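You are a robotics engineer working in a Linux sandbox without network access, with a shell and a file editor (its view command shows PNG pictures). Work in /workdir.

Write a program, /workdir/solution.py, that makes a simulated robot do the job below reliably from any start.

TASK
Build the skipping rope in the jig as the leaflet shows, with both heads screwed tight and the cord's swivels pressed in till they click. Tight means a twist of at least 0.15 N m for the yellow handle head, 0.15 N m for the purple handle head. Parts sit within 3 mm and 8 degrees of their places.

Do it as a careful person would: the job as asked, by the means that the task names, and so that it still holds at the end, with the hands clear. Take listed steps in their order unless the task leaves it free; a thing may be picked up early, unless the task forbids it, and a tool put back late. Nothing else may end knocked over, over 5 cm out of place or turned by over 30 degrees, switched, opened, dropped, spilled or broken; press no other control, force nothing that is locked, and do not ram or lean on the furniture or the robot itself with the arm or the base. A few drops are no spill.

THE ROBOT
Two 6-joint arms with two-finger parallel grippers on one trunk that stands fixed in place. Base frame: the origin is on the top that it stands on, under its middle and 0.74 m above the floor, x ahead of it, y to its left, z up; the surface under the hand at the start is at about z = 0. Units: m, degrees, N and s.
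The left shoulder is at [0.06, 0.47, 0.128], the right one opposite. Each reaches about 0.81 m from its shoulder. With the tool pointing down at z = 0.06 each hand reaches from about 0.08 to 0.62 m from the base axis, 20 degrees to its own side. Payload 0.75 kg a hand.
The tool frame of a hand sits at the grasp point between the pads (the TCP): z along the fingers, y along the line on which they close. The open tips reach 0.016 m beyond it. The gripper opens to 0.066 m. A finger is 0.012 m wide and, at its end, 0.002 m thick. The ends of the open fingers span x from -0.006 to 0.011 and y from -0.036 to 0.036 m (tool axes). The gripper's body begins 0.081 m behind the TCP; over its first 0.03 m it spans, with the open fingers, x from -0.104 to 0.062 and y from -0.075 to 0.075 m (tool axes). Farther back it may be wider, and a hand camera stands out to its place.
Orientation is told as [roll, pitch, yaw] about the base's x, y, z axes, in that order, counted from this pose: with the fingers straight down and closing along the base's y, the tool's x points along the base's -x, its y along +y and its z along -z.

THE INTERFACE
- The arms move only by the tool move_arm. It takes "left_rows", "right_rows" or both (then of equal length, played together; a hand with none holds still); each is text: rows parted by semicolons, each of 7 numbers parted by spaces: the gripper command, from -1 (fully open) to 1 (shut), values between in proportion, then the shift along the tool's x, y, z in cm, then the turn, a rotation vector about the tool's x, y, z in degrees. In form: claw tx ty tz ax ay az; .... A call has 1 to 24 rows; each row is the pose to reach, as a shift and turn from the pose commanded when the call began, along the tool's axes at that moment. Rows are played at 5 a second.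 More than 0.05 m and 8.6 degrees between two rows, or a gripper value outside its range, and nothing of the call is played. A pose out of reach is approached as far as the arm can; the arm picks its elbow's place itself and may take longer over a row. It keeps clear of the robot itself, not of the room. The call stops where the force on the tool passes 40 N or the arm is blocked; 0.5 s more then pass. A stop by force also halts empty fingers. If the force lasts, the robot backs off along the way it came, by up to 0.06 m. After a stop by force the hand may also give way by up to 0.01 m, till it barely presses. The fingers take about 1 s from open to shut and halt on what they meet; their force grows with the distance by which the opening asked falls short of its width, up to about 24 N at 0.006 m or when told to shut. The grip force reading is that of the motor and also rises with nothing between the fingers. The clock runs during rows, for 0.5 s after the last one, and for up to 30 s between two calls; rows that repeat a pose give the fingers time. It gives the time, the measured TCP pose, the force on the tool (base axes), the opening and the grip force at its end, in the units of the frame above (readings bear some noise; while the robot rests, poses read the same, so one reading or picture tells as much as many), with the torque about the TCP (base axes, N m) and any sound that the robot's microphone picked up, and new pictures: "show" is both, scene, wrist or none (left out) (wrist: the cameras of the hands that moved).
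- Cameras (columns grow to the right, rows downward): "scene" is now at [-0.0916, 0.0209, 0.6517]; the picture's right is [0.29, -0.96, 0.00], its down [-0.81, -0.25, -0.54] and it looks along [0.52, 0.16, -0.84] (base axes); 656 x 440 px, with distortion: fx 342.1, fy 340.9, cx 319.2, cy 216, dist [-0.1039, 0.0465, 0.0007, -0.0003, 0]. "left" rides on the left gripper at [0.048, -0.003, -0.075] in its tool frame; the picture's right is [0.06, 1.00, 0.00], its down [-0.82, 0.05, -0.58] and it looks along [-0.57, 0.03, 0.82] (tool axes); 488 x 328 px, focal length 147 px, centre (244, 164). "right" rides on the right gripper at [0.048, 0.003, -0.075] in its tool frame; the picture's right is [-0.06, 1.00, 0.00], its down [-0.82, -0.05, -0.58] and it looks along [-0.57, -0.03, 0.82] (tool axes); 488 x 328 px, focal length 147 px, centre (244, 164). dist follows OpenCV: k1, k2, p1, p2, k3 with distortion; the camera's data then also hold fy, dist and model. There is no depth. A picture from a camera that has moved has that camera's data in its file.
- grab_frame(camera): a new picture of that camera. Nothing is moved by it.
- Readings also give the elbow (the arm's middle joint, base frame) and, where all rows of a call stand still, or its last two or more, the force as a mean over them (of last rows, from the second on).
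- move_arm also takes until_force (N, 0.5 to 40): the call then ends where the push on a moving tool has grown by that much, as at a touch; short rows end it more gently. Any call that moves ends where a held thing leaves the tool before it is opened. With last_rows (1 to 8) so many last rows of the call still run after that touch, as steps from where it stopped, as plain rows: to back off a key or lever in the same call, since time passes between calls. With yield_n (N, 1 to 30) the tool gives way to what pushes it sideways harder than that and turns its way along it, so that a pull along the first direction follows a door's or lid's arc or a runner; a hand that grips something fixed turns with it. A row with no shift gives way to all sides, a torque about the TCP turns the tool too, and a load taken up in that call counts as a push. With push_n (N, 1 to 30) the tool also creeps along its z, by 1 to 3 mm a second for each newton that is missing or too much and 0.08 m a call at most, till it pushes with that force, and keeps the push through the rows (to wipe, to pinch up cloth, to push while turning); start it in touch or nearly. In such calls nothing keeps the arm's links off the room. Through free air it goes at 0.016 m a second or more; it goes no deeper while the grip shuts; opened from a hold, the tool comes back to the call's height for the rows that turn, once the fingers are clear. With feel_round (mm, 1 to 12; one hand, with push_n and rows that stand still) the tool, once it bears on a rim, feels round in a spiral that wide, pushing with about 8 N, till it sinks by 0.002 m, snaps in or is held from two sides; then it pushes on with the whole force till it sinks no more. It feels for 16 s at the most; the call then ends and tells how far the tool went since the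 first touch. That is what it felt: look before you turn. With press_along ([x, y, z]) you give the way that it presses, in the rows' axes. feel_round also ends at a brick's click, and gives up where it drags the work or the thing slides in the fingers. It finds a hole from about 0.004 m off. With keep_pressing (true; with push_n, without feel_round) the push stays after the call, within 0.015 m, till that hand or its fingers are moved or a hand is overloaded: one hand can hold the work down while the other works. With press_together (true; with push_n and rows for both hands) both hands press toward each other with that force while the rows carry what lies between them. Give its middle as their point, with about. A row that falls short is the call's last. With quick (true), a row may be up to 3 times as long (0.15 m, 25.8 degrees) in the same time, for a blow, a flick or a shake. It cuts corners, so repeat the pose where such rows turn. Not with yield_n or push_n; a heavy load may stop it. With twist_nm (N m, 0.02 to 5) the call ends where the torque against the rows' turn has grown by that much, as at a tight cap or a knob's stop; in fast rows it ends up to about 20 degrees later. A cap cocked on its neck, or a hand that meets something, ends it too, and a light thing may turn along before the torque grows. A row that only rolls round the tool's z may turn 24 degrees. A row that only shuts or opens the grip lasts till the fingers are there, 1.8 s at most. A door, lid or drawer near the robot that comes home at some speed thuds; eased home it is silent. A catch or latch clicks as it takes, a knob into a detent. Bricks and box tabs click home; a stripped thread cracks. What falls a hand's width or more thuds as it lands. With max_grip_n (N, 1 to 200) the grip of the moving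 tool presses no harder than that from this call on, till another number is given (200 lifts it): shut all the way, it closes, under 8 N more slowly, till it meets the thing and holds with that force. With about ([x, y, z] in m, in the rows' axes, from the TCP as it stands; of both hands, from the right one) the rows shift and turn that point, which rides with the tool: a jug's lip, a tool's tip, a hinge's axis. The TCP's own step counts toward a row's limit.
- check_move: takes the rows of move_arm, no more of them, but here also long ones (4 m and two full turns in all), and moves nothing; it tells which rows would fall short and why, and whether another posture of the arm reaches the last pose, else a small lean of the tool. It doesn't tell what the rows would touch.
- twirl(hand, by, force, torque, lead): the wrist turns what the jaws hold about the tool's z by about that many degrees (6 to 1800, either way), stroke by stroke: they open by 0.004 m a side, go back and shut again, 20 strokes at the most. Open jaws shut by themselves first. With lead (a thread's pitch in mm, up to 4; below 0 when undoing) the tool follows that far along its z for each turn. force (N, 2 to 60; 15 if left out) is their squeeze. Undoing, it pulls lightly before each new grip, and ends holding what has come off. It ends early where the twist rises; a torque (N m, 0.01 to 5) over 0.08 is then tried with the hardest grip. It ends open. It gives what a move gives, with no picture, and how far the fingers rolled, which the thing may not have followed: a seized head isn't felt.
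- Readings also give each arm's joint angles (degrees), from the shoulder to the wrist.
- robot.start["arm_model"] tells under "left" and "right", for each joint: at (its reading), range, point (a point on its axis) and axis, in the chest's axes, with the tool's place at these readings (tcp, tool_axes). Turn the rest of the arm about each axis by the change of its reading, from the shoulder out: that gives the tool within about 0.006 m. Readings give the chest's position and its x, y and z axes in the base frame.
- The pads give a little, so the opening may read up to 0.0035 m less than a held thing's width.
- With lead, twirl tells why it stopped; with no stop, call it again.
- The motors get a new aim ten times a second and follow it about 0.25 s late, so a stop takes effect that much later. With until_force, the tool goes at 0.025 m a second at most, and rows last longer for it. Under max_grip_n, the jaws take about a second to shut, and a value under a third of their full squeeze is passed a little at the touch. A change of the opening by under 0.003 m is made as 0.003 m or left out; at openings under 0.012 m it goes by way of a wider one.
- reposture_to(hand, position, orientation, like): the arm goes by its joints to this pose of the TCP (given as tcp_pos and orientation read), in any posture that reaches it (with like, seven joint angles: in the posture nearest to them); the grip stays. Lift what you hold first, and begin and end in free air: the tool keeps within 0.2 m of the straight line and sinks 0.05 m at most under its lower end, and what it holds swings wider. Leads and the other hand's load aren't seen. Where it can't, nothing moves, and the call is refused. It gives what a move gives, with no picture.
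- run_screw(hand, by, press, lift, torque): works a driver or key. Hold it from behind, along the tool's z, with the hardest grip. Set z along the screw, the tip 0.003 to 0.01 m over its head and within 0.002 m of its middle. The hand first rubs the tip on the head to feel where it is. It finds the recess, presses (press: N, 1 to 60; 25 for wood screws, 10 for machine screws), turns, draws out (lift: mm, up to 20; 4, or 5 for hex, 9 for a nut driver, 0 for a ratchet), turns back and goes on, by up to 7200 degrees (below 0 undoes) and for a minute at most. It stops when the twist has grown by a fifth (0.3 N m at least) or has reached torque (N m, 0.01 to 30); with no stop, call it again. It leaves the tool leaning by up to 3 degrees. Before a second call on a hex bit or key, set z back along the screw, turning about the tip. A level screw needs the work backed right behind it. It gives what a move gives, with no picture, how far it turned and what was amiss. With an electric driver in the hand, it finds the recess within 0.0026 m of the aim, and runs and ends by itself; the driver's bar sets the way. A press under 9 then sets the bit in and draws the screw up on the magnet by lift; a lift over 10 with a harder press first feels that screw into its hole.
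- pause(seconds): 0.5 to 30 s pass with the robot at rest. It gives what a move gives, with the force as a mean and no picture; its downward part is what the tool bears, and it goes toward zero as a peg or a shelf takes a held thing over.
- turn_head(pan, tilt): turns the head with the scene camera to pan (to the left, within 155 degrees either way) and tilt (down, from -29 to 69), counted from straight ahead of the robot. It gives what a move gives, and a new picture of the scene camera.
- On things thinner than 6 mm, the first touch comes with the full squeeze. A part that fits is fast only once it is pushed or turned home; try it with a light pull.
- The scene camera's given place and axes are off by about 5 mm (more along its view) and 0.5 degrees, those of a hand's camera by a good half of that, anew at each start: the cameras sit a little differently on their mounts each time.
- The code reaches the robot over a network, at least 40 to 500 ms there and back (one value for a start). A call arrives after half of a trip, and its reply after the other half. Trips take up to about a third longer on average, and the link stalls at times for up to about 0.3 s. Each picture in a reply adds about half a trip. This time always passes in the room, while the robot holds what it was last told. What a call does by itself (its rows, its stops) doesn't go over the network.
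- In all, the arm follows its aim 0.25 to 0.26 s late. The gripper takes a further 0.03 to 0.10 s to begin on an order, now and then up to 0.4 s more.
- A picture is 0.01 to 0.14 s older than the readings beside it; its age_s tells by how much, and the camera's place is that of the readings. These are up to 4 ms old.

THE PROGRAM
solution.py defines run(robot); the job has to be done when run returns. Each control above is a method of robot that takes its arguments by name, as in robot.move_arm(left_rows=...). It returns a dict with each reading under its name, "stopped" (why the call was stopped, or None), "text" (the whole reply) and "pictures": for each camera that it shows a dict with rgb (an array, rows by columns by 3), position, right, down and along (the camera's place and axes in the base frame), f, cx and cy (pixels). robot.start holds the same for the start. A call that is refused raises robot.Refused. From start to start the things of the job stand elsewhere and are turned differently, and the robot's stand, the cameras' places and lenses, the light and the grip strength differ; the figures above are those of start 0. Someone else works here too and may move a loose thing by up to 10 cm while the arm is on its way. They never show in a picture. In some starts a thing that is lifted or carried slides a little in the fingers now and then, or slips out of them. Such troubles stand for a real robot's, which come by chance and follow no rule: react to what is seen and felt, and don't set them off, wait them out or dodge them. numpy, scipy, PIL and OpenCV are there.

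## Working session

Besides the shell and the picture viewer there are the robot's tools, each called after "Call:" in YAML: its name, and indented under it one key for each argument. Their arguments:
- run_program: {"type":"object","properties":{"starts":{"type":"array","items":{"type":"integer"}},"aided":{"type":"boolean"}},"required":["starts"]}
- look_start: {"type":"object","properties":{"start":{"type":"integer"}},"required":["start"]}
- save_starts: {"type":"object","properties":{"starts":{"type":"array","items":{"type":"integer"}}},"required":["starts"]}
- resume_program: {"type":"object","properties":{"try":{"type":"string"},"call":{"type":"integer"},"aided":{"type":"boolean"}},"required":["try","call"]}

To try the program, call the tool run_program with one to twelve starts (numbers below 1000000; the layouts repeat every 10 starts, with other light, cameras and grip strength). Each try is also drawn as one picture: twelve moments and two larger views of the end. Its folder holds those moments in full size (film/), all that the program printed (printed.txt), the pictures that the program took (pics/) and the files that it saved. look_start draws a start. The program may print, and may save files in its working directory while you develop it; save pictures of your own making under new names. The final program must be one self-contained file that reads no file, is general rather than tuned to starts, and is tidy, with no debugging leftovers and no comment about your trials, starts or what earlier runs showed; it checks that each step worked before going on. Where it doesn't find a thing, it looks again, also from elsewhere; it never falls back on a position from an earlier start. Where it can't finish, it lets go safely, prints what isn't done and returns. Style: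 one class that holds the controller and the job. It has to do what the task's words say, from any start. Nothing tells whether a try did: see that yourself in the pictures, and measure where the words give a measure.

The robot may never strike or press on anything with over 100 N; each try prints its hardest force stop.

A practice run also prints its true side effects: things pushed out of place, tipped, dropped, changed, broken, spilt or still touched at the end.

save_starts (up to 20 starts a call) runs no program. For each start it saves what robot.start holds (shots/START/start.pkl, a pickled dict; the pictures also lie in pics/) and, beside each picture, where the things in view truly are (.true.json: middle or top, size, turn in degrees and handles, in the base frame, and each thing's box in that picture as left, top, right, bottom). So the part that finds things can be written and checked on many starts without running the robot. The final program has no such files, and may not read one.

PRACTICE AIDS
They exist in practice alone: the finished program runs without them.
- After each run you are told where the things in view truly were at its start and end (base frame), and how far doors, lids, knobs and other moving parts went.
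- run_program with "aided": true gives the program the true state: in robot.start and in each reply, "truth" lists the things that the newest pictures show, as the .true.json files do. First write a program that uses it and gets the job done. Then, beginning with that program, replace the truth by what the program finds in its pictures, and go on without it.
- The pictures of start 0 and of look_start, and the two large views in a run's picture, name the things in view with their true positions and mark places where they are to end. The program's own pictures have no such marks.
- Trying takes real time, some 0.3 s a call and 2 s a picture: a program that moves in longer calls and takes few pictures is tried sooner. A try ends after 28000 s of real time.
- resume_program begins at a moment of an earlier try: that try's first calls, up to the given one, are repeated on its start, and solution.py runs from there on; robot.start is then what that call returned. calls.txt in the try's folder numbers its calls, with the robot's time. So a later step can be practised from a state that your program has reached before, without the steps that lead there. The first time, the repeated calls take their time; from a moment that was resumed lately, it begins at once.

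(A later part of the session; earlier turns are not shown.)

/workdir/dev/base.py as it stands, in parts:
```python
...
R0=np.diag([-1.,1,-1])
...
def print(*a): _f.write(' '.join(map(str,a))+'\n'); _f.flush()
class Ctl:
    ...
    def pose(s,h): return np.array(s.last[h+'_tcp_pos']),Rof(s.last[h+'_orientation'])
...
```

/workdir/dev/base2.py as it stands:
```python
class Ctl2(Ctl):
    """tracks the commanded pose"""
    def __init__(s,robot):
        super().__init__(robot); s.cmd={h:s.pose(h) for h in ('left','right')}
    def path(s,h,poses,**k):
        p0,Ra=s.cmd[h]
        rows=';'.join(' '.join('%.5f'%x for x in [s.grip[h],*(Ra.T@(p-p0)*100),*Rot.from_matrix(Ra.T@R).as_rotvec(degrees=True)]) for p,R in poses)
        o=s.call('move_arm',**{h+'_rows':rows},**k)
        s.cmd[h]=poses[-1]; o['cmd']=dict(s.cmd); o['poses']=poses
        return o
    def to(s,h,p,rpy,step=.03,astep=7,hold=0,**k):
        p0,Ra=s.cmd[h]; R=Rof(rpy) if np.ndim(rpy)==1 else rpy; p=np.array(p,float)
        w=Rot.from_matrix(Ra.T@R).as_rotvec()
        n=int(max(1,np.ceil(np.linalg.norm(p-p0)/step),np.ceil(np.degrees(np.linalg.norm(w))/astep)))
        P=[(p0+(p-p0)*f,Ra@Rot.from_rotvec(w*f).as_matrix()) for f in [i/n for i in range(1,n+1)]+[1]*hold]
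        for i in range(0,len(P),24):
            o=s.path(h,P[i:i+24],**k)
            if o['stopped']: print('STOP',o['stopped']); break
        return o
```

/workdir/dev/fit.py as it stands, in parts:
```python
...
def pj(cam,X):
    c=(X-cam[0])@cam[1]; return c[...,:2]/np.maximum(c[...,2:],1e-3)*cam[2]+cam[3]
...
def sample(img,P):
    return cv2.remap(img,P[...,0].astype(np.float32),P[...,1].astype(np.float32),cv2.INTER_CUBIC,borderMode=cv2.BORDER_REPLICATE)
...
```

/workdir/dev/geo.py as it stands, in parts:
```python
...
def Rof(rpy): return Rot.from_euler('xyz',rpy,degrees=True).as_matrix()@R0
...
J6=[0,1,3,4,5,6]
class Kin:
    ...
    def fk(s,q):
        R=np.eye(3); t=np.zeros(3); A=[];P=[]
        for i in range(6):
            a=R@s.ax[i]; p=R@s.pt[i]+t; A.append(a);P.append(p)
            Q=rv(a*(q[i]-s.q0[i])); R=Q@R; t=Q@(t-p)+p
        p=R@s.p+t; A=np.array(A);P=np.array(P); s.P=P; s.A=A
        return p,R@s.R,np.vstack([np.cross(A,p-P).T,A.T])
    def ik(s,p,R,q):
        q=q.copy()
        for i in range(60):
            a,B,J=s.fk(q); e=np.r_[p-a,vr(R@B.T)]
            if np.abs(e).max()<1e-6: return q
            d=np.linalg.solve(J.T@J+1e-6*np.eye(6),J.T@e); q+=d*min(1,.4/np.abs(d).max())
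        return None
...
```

View /workdir/v/a.png

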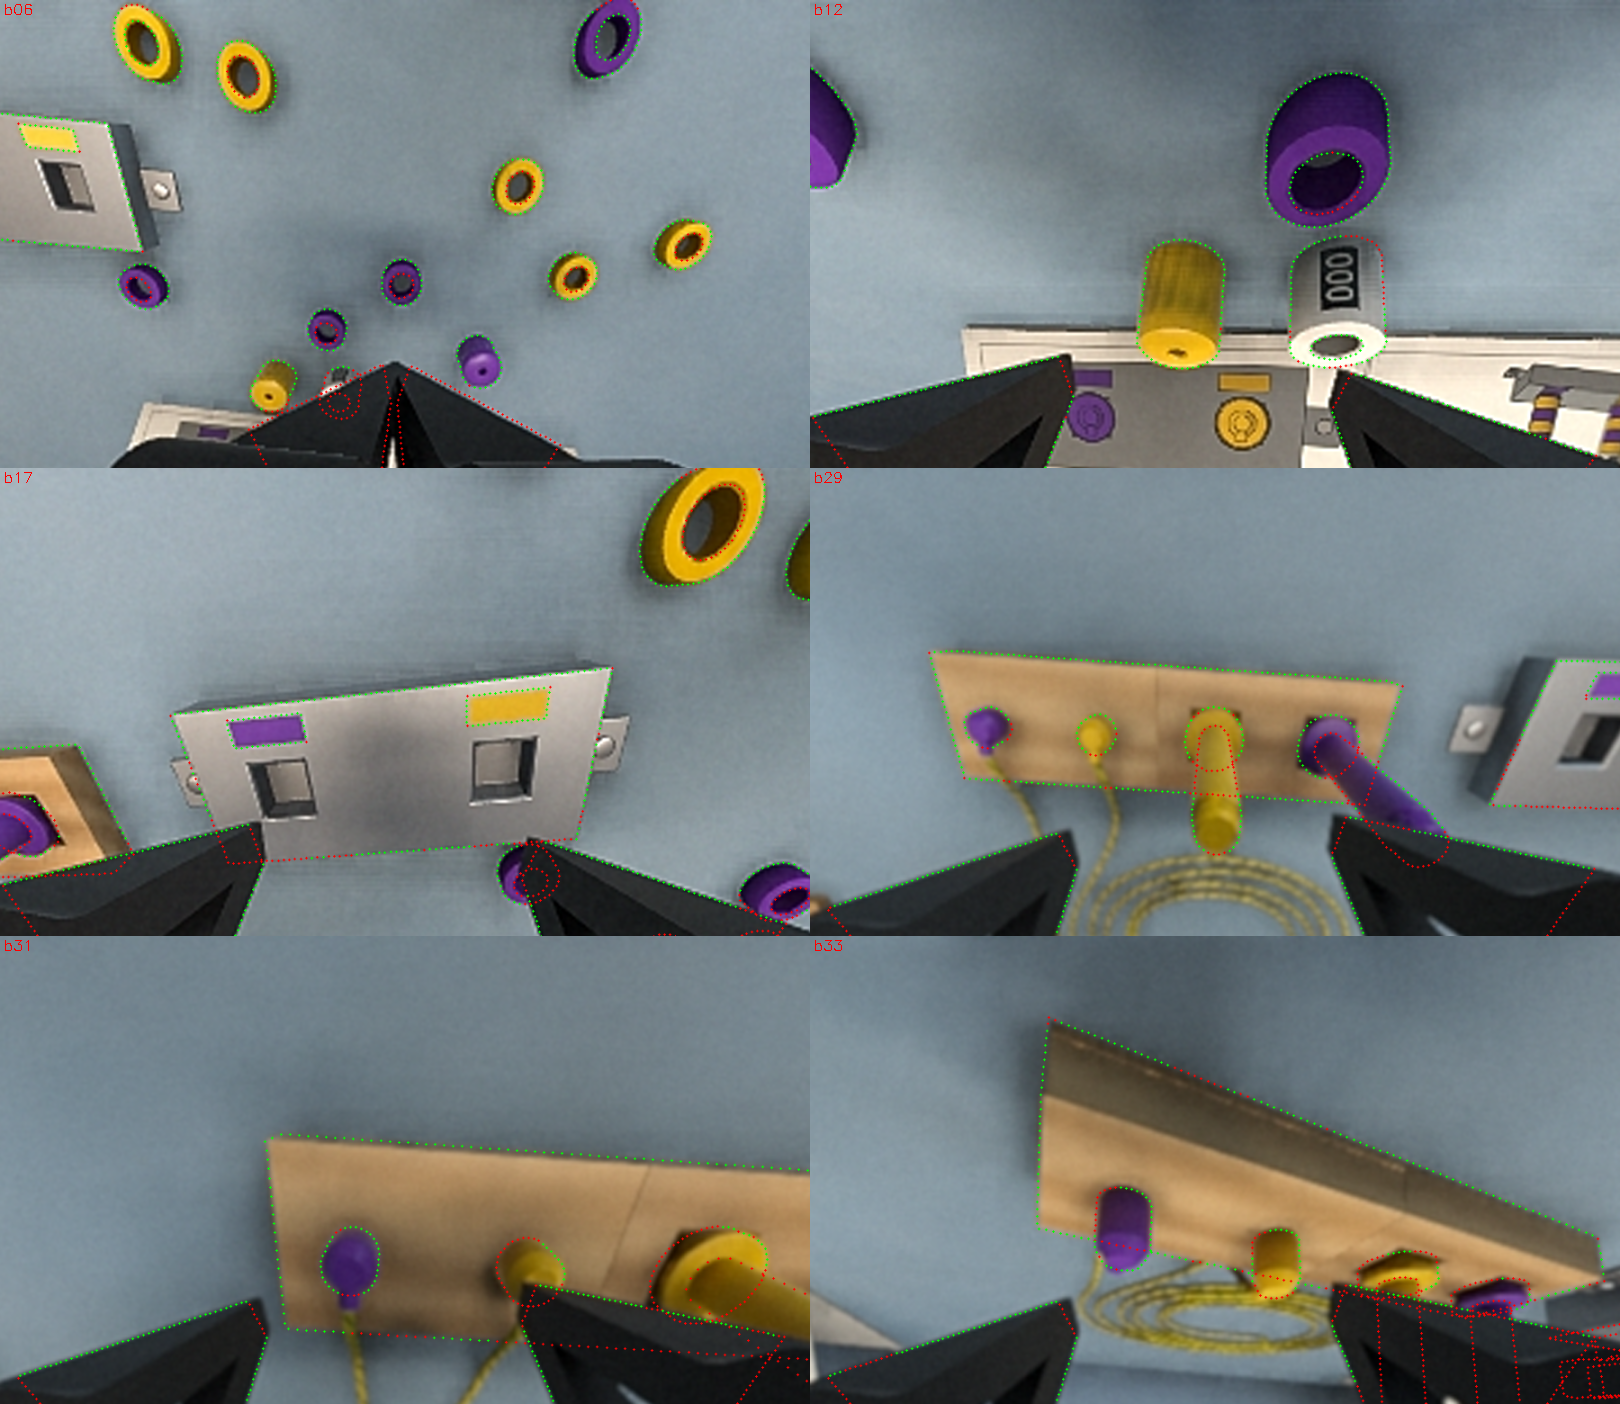

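```bash
cd /workdir; cat > dev/e4.py <<'EOF'
def tilt(az,t,yaw=0): return Rot.from_euler('z',az,degrees=True).as_matrix()@Rot.from_euler('y',-t,degrees=True).as_matrix()@Rot.from_euler('z',yaw,degrees=True).as_matrix()@R0
def run(robot):
    c=Ctl2(robot); rng=np.random.default_rng(0); DB=np.radians([.18,.55,.45,.25,.22,.25]); rec=[]
    try:
      for h,base,R in [('left',[.3,.15,.17],tilt(-30,0)),('right',[.3,.13,.22],tilt(65,50))]:
        K=Kin(robot.start,h)
        def qm(): return K.ik(*c.pose(h),np.radians(c.last[h+'_joint angles'])[J6])
        if h=='right': c.to('left',[.3,.4,.25],[0,0,0]); c.to(h,[.3,-.3,.25],tilt(30,20))
        c.to(h,base,R,hold=1)
        for trial in range(12):
            p=np.array(base)+rng.uniform(-.004,.004,3); qt=K.ik(p,R,qm()); mode=trial%2; errs=[]; bias=np.zeros(6) if trial<2 else bias
            for it in range(5):
                q=qm(); qc=K.ik(*c.cmd[h],q); e=qt-q
                if mode==0:
                    lead=qc-q-bias; s=np.sign(e); act=np.abs(e)>np.radians([.05,.06,.06,.1,.1,.2])
                    lead=np.where(act,s*np.maximum(s*lead,DB*.8),np.clip(lead,-.5*DB,.5*DB))
                    rows=[q+bias+np.where(act,e,0)+lead]*2
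                else:
                    if it>0: bias=bias+e*.7
                    rows=[qt+bias+DB*a*(-1)**i for i,a in enumerate([2.6,2.4,2.2,2,1.8,1.6,1.4,1.2,1,.8,.5,0])]
                c.path(h,[K.fk(r)[:2] for r in rows]); errs.append(np.round((c.pose(h)[0]-p)*1e3,1)); rec.append((h,mode,it,q,qc,rows[-1],qm(),qt))
            print(h,mode,*errs,np.degrees(qm()-qt).round(2),np.degrees(bias).round(2))
    finally: pickle.dump(rec,open('rec.pkl','wb'))
EOF
(cat dev/base.py dev/base2.py; sed -n '/^def rv/,/^def plot/p' dev/geo.py | head -n -1; cat dev/e4.py) > solution.py
python3 - <<'EOF'
import sys; sys.path.insert(0,'/workdir/dev')
from fit import *
d=pickle.load(open('/tmp/bundle.pkl','rb')); M=d['B']['jig']; ims=[]
xs,ys=np.meshgrid(np.arange(-.09,.09,.000125),np.arange(.02,-.02,-.000125))
for i in (17,19,23):
    rgb,c=d['V'][i]; X=np.dstack([xs,ys,0*xs+.0258])@M[:3,:3].T+M[:3,3]; im=sample(rgb,pj(c,X))[...,::-1].copy()
    for s in(-48,48):
        for r in (10,12): cv2.rectangle(im,((90+s-r)*8,(20-r)*8),((90+s+r)*8,(20+r)*8),(0,0,255))
    ims.append(im)
cv2.imwrite('/workdir/v/a.png',np.vstack(ims))
EOF
```

```text
(no output)
```

Call:
run_program:
  starts: [18]
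  aided: true

```text
start 18: the program crashed; ended at 141 s after 70 calls; force stops 0; side effects: none; picture: runs/006_start18/film.png
truly, at the start (base frame, m): yellow handle core middle [0.292, -0.102, 0.072], turned -92.0 degrees; purple handle core middle [0.294, -0.042, 0.072], turned -92.0 degrees; purple foam ring middle [0.195, 0.508, 0.009], turned -107.0 degrees; yellow foam ring middle [0.266, 0.476, 0.009], turned -101.0 degrees; purple foam ring middle [0.179, 0.195, 0.009], turned -50.0 degrees; yellow foam ring middle [0.217, 0.251, 0.009], turned -61.0 degrees; yellow foam ring middle [0.226, 0.305, 0.009], turned -107.0 degrees; purple foam ring middle [0.334, 0.406, 0.009], turned -89.0 degrees; yellow foam ring middle [0.291, 0.603, 0.009], turned -103.0 degrees; purple foam ring middle [0.352, 0.209, 0.009], turned -82.0 degrees; yellow foam ring middle [0.319, 0.533, 0.009], turned -82.0 degrees; purple foam ring middle [0.375, 0.349, 0.009], turned -68.0 degrees; skip counter middle [0.428, 0.362, 0.017], turned -85.0 degrees; yellow handle head middle [0.425, 0.303, 0.019], turned -85.0 degrees; yellow swivel middle [0.29, -0.162, 0.026], turned -92.0 degrees; purple handle head middle [0.388, 0.475, 0.019], turned -81.0 degrees
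truly, at the end (base frame, m): yellow handle core middle [0.292, -0.102, 0.072], turned -92.0 degrees; purple handle core middle [0.294, -0.042, 0.072], turned -92.0 degrees; purple foam ring middle [0.195, 0.508, 0.009], turned -107.0 degrees; yellow foam ring middle [0.266, 0.476, 0.009], turned -101.0 degrees; purple foam ring middle [0.179, 0.195, 0.009], turned -50.0 degrees; yellow foam ring middle [0.217, 0.251, 0.009], turned -61.0 degrees; yellow foam ring middle [0.226, 0.305, 0.009], turned -107.0 degrees; purple foam ring middle [0.334, 0.406, 0.009], turned -89.0 degrees; yellow foam ring middle [0.291, 0.603, 0.009], turned -103.0 degrees; purple foam ring middle [0.352, 0.209, 0.009], turned -82.0 degrees; yellow foam ring middle [0.319, 0.533, 0.009], turned -82.0 degrees; purple foam ring middle [0.375, 0.349, 0.009], turned -68.0 degrees; skip counter middle [0.428, 0.362, 0.017], turned -85.0 degrees; yellow handle head middle [0.425, 0.303, 0.019], turned -85.0 degrees; yellow swivel middle [0.29, -0.162, 0.026], turned -92.0 degrees; purple handle head middle [0.388, 0.475, 0.019], turned -81.0 degrees
Traceback (most recent call last):
  File "solution.py", line 102, in run
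    c.path(h,[K.fk(r)[:2] for r in rows]); errs.append(np.round((c.pose(h)[0]-p)*1e3,1)); rec.append((h,mode,it,q,qc,rows[-1],qm(),qt))
    ~~~~~~^^^^^^^^^^^^^^^^^^^^^^^^^^^^^^^
  File "solution.py", line 48, in path
    o=s.call('move_arm',**{h+'_rows':rows},**k)
  File "solution.py", line 13, in call
    o=getattr(s.r,name)(**k)
Refused: row 2 steps farther than a row can; nothing moved
```

```bash
cd /workdir; cat runs/006*/out.txt | tr -s ' '
```

```text
left 0 [ 0.1 0.1 -3. ] [ 0.5 -1.9 -2.9] [-0.9 -0.2 -1.8] [ 0.8 1.6 -0.8] [ 0.4 -1. 1.7] [ 0.06 0.08 -0.43 -0.04 0.26 0.36] [0. 0. 0. 0. 0. 0.]
left 1 [-0.4 0.7 -5. ] [ 1.5 -1.4 -0.4] [-0.9 0.4 -1.6] [-0.5 0.7 1. ] [1. 0.2 2. ] [-0.07 -0.16 -0.18 -0.12 0.06 -0.25] [-0.1 -0.6 -0.02 0.17 -0.22 -0.19]
left 0 [0.7 0.6 1.5] [ 1.2 -0.1 0.7] [-0.4 -0.7 -0.2] [ 0.2 1.1 -0. ] [ 0.7 -0. 0.5] [-0.04 -0.04 -0.03 -0.08 -0.11 0.17] [-0.1 -0.6 -0.02 0.17 -0.22 -0.19]
left 1 [0.8 1.2 0.8] [-0.7 0.9 -0.9] [ 0.3 -2.1 0.3] [-1. 0.7 -0.3] [ 0.8 -0.2 0.5] [-0.05 0.05 -0.16 -0.04 0.02 -0.15] [-0.11 -0.6 -0.04 0.18 -0.35 -0.2 ]
left 0 [-0.7 -0.1 2.9] [-0.1 -0.8 -1. ] [ 0.8 -0.7 -1.6] [-0.1 1. -1.2] [0.1 0.4 0.2] [-0.01 -0.03 0.01 -0.09 0.06 0.11] [-0.11 -0.6 -0.04 0.18 -0.35 -0.2 ]
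left 1 [-0.2 0.4 -0. ] [ 0.5 -0.2 0.1] [ 1.2 -1. 1.9] [-0.1 0.4 -0. ] [-1.7 0.7 -1. ] [ 0.16 -0.18 0.44 -0.05 -0.13 0.07] [-0.01 -0.51 0.1 0.16 -0.26 -0.1 ]
left 0 [-0.2 0.8 1.7] [ 0.5 -1.2 0.6] [ 0.5 -1.1 0.6] [-0.2 -0.2 -0. ] [-0.2 -0.4 -1.1] [ 0.01 0.05 0.16 0.09 -0.24 -0.11] [-0.01 -0.51 0.1 0.16 -0.26 -0.1 ]
left 1 [-0.3 -0.3 -1.1] [1. 0.1 0.1] [-0.1 -0.1 1.3] [ 0.4 0.8 -0.8] [-0.3 0.3 -0.4] [ 0.03 0.01 0.05 -0.05 0.06 0.04] [ 0.09 -0.49 0.01 0.19 -0.14 -0. ]
left 0 [-0.3 1.2 0.8] [1. 0.1 0.5] [-1. -1.4 -1.7] [-1.4 -0.7 -1.5] [0.2 0.4 0.2] [-0.05 0.1 -0.17 -0.01 0.3 0.05] [ 0.09 -0.49 0.01 0.19 -0.14 -0. ]
left 1 [-0.9 -1. 0.7] [-0.1 0.4 -0.3] [ 0.5 0.3 -1.4] [0.1 1.3 0.2] [-0. -0.6 1.2] [ 0.07 -0.16 -0.02 -0.02 -0.14 0.07] [ 0.07 -0.47 -0.13 0.27 -0.2 -0.03]
left 0 [-0. -0.8 3.7] [-0.3 -0.3 -1. ] [-0.3 0.3 -0.2] [-0.1 0.1 0.1] [-0.1 -0.1 0.3] [ 0.02 -0.01 -0.05 -0. 0.06 -0.08] [ 0.07 -0.47 -0.13 0.27 -0.2 -0.03]
left 1 [-1.3 -0.9 0.1] [ 0.9 -1.8 1.1] [0.2 0.9 0.4] [-1.2 -0.6 -1. ] [0.6 1.4 0.5] [-0.24 -0.18 0.14 0.09 -0. -0.25] [-0.17 -0.51 0.01 0.26 -0.15 -0.2 ]
right 0 [-0.1 1.2 -2.9] [-0.6 -0.3 -8.5] [ 0.5 -1.1 -8. ] [ 0.5 0.5 -4.1] [-1.5 0.7 -4.8] [ 0.03 0.25 0.29 0.58 -0.19 -0.47] [0. 0. 0. 0. 0. 0.]
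```

View /workdir/v/a.png

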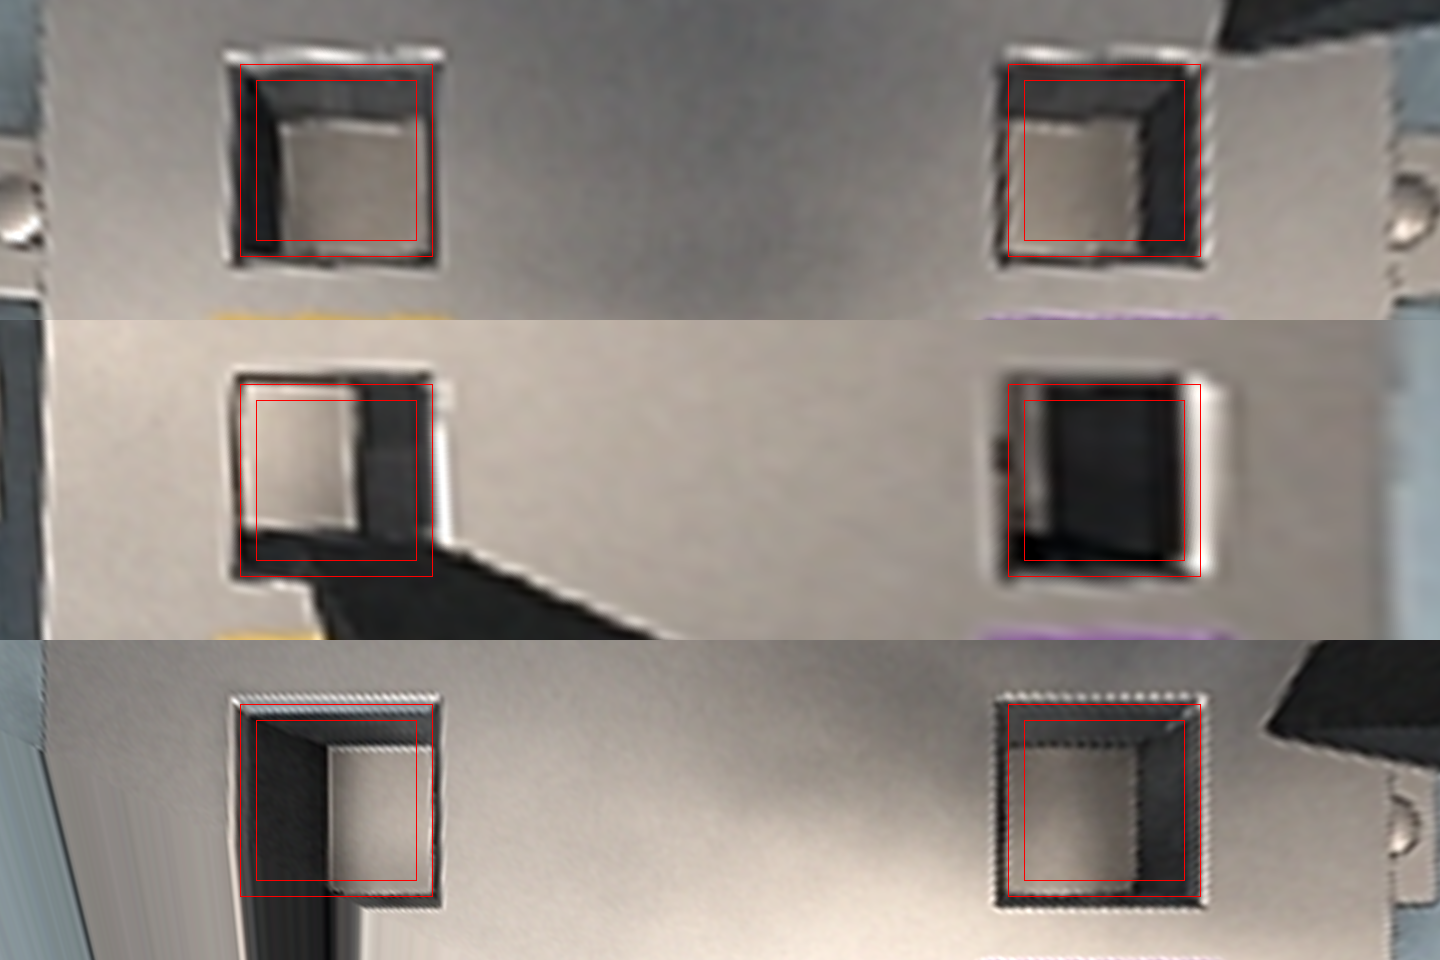

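```bash
cd /workdir; cat > /tmp/k.py <<'EOF'
import sys; sys.path.insert(0,'dev')
from geo import *
for r in ['004_start8','004_start0','004_start3']:
    d=pickle.load(open(f'runs/{r}/log.pkl','rb')); K=Kin(d['start'],'left'); L=[];TT=[]
    for n,k,o in d['log']:
        if n!='move_arm': continue
        q=K.ik(np.array(o['left_tcp_pos']),Rof(o['left_orientation']),np.radians(o['left_joint angles'])[J6])
        L.append(K.ik(*o['cmd']['left'],q)-q); TT.append(K.fk(q)[2].T@np.r_[o['left_ft_force'],o['left_moment']])
    L=np.array(L)[-120:];TT=np.array(TT)[-120:]
    print(r,[('%.1f'%np.polyfit(L[:,j],TT[:,j],1)[0],'%.2f'%np.corrcoef(L[:,j],TT[:,j])[0,1],'%.2f'%np.std(TT[:,j])) for j in range(6)])
rec=pickle.load(open('runs/006_start18/rec.pkl','rb'))
for j in range(6):
    A=sorted([(np.degrees(a[j]-q[j]).round(2),np.degrees(q2[j]-q[j]).round(2)) for h,m,it,q,qc,a,q2,qt in rec if m==0 and h=='left'])
    print(j,' '.join('%.2f:%.2f'%a for a in A))
for h,m,it,q,qc,a,q2,qt in rec:
    if h=='right': print(np.degrees(a-q).round(2),np.degrees(q2-q).round(2),np.degrees(q).round())
EOF
python3 /tmp/k.py
```

```text
004_start8 [('1.5', '0.02', '0.22'), ('6.3', '0.17', '0.34'), ('-90.0', '-0.91', '0.77'), ('-16.6', '-0.12', '0.11'), ('100.2', '0.73', '0.43'), ('-1.8', '-0.28', '0.02')]
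004_start0 [('-3.1', '-0.04', '0.23'), ('7.3', '0.19', '0.33'), ('-91.2', '-0.88', '0.79'), ('18.0', '0.13', '0.11'), ('80.9', '0.50', '0.46'), ('0.1', '0.02', '0.02')]
004_start3 [('-1.1', '-0.01', '0.24'), ('-0.3', '-0.01', '0.33'), ('-87.2', '-0.90', '0.69'), ('-4.4', '-0.03', '0.12'), ('81.8', '0.72', '0.40'), ('-1.5', '-0.20', '0.02')]
0 -0.66:-0.59 -0.46:-0.26 -0.43:-0.28 -0.42:-0.09 -0.39:-0.35 -0.38:-0.04 -0.34:-0.36 -0.28:-0.03 -0.25:0.02 -0.20:-0.03 -0.17:0.03 -0.13:-0.02 -0.10:-0.01 -0.10:0.01 -0.10:0.04 -0.09:-0.01 -0.09:-0.00 -0.02:-0.03 -0.02:0.00 0.02:0.02 0.09:0.13 0.14:0.05 0.21:-0.02 0.25:0.08 0.31:-0.06 0.37:0.28 0.41:0.37 0.51:0.37 0.62:0.46 0.70:0.79
1 -1.59:-0.45 -1.48:-0.46 -1.45:-0.09 -1.27:-0.11 -1.22:-0.15 -1.21:0.05 -1.03:-0.01 -1.02:-0.02 -0.88:-0.08 -0.34:-0.03 -0.32:0.00 -0.32:0.01 -0.28:0.06 -0.25:-0.04 -0.21:0.02 -0.20:0.06 -0.06:0.08 0.31:-0.02 0.34:0.09 0.39:0.16 0.39:0.25 0.42:0.16 0.48:0.03 0.53:0.24 0.65:0.31 0.72:0.60 0.73:0.68 0.87:0.71 1.03:1.18 1.07:1.05
2 -2.31:-1.62 -1.90:-1.18 -1.16:-0.37 -1.09:-0.86 -1.02:-0.69 -0.98:-0.68 -0.75:0.03 -0.73:-0.23 -0.71:-0.56 -0.64:-0.57 -0.59:-0.13 -0.55:-0.18 -0.54:-0.04 -0.51:-0.10 -0.48:-0.11 -0.45:-0.00 -0.35:-0.07 -0.35:-0.00 -0.21:-0.20 -0.13:-0.10 -0.13:0.00 -0.13:0.02 0.43:0.16 0.54:0.24 0.57:-0.01 0.72:0.75 0.76:0.19 0.80:0.40 0.86:0.63 0.91:0.59
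3 -0.14:-0.28 0.12:-0.02 0.12:-0.01 0.12:-0.00 0.12:-0.00 0.17:-0.04 0.17:-0.02 0.18:0.01 0.19:0.03 0.21:-0.04 0.22:-0.11 0.22:-0.08 0.22:-0.05 0.24:0.03 0.25:-0.03 0.25:0.07 0.27:-0.00 0.28:0.00 0.28:0.05 0.28:0.06 0.29:0.00 0.29:0.01 0.29:0.05 0.30:-0.03 0.30:0.04 0.32:0.05 0.32:0.11 0.49:0.19 0.50:0.16 0.55:0.12
4 -0.98:-0.52 -0.96:-0.41 -0.94:-0.35 -0.93:-1.14 -0.84:-0.21 -0.83:-0.79 -0.82:-0.55 -0.78:-0.55 -0.72:-0.51 -0.55:-0.35 -0.50:-0.22 -0.48:-0.09 -0.31:0.05 -0.06:0.20 -0.04:0.19 0.11:0.15 0.12:0.02 0.25:-0.05 0.28:-0.01 0.31:0.05 0.31:0.37 0.31:0.44 0.44:0.72 0.50:0.31 0.61:0.80 0.65:0.48 0.68:0.30 0.76:0.52 0.94:0.50 1.18:0.96
5 -0.86:-0.75 -0.86:-0.64 -0.63:-0.51 -0.62:-0.08 -0.49:-0.37 -0.25:-0.03 -0.23:-0.01 -0.22:0.03 -0.21:-0.01 -0.20:-0.02 -0.20:-0.00 -0.18:0.06 -0.13:0.12 -0.12:-0.36 -0.08:0.05 -0.07:-0.00 -0.07:0.05 -0.05:0.05 0.07:-0.04 0.09:-0.03 0.09:0.02 0.09:0.02 0.12:0.17 0.29:-0.02 0.42:0.63 0.57:0.35 0.61:0.42 0.62:0.78 0.67:0.27 0.75:0.69
[-0.09  1.24 -4.23  2.2   1.08 -0.13] [ 0.05  1.19 -3.17  0.87  0.93  0.15] [69. 28. 66. -6. 37.  7.]
[-0.23 -0.83  0.56  1.54  0.11 -0.57] [-0.02  0.09  0.52  0.12  0.19 -0.07] [69. 29. 63. -6. 38.  7.]
[-0.27 -1.4  -0.68  0.13 -0.39 -0.72] [ 0.05 -0.12  0.16 -0.87 -0.09 -0.33] [69. 29. 64. -5. 38.  7.]
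[-0.42 -1.64 -1.32  1.96 -0.42 -0.13] [-0.02  0.05 -0.59  0.38  0.02  0.57] [69. 29. 64. -6. 38.  7.]
[-0.49 -2.1   0.47  2.16 -0.58 -1.16] [-0.06 -0.16  0.4   1.16 -0.33 -0.94] [69. 29. 63. -6. 38.  7.]
```

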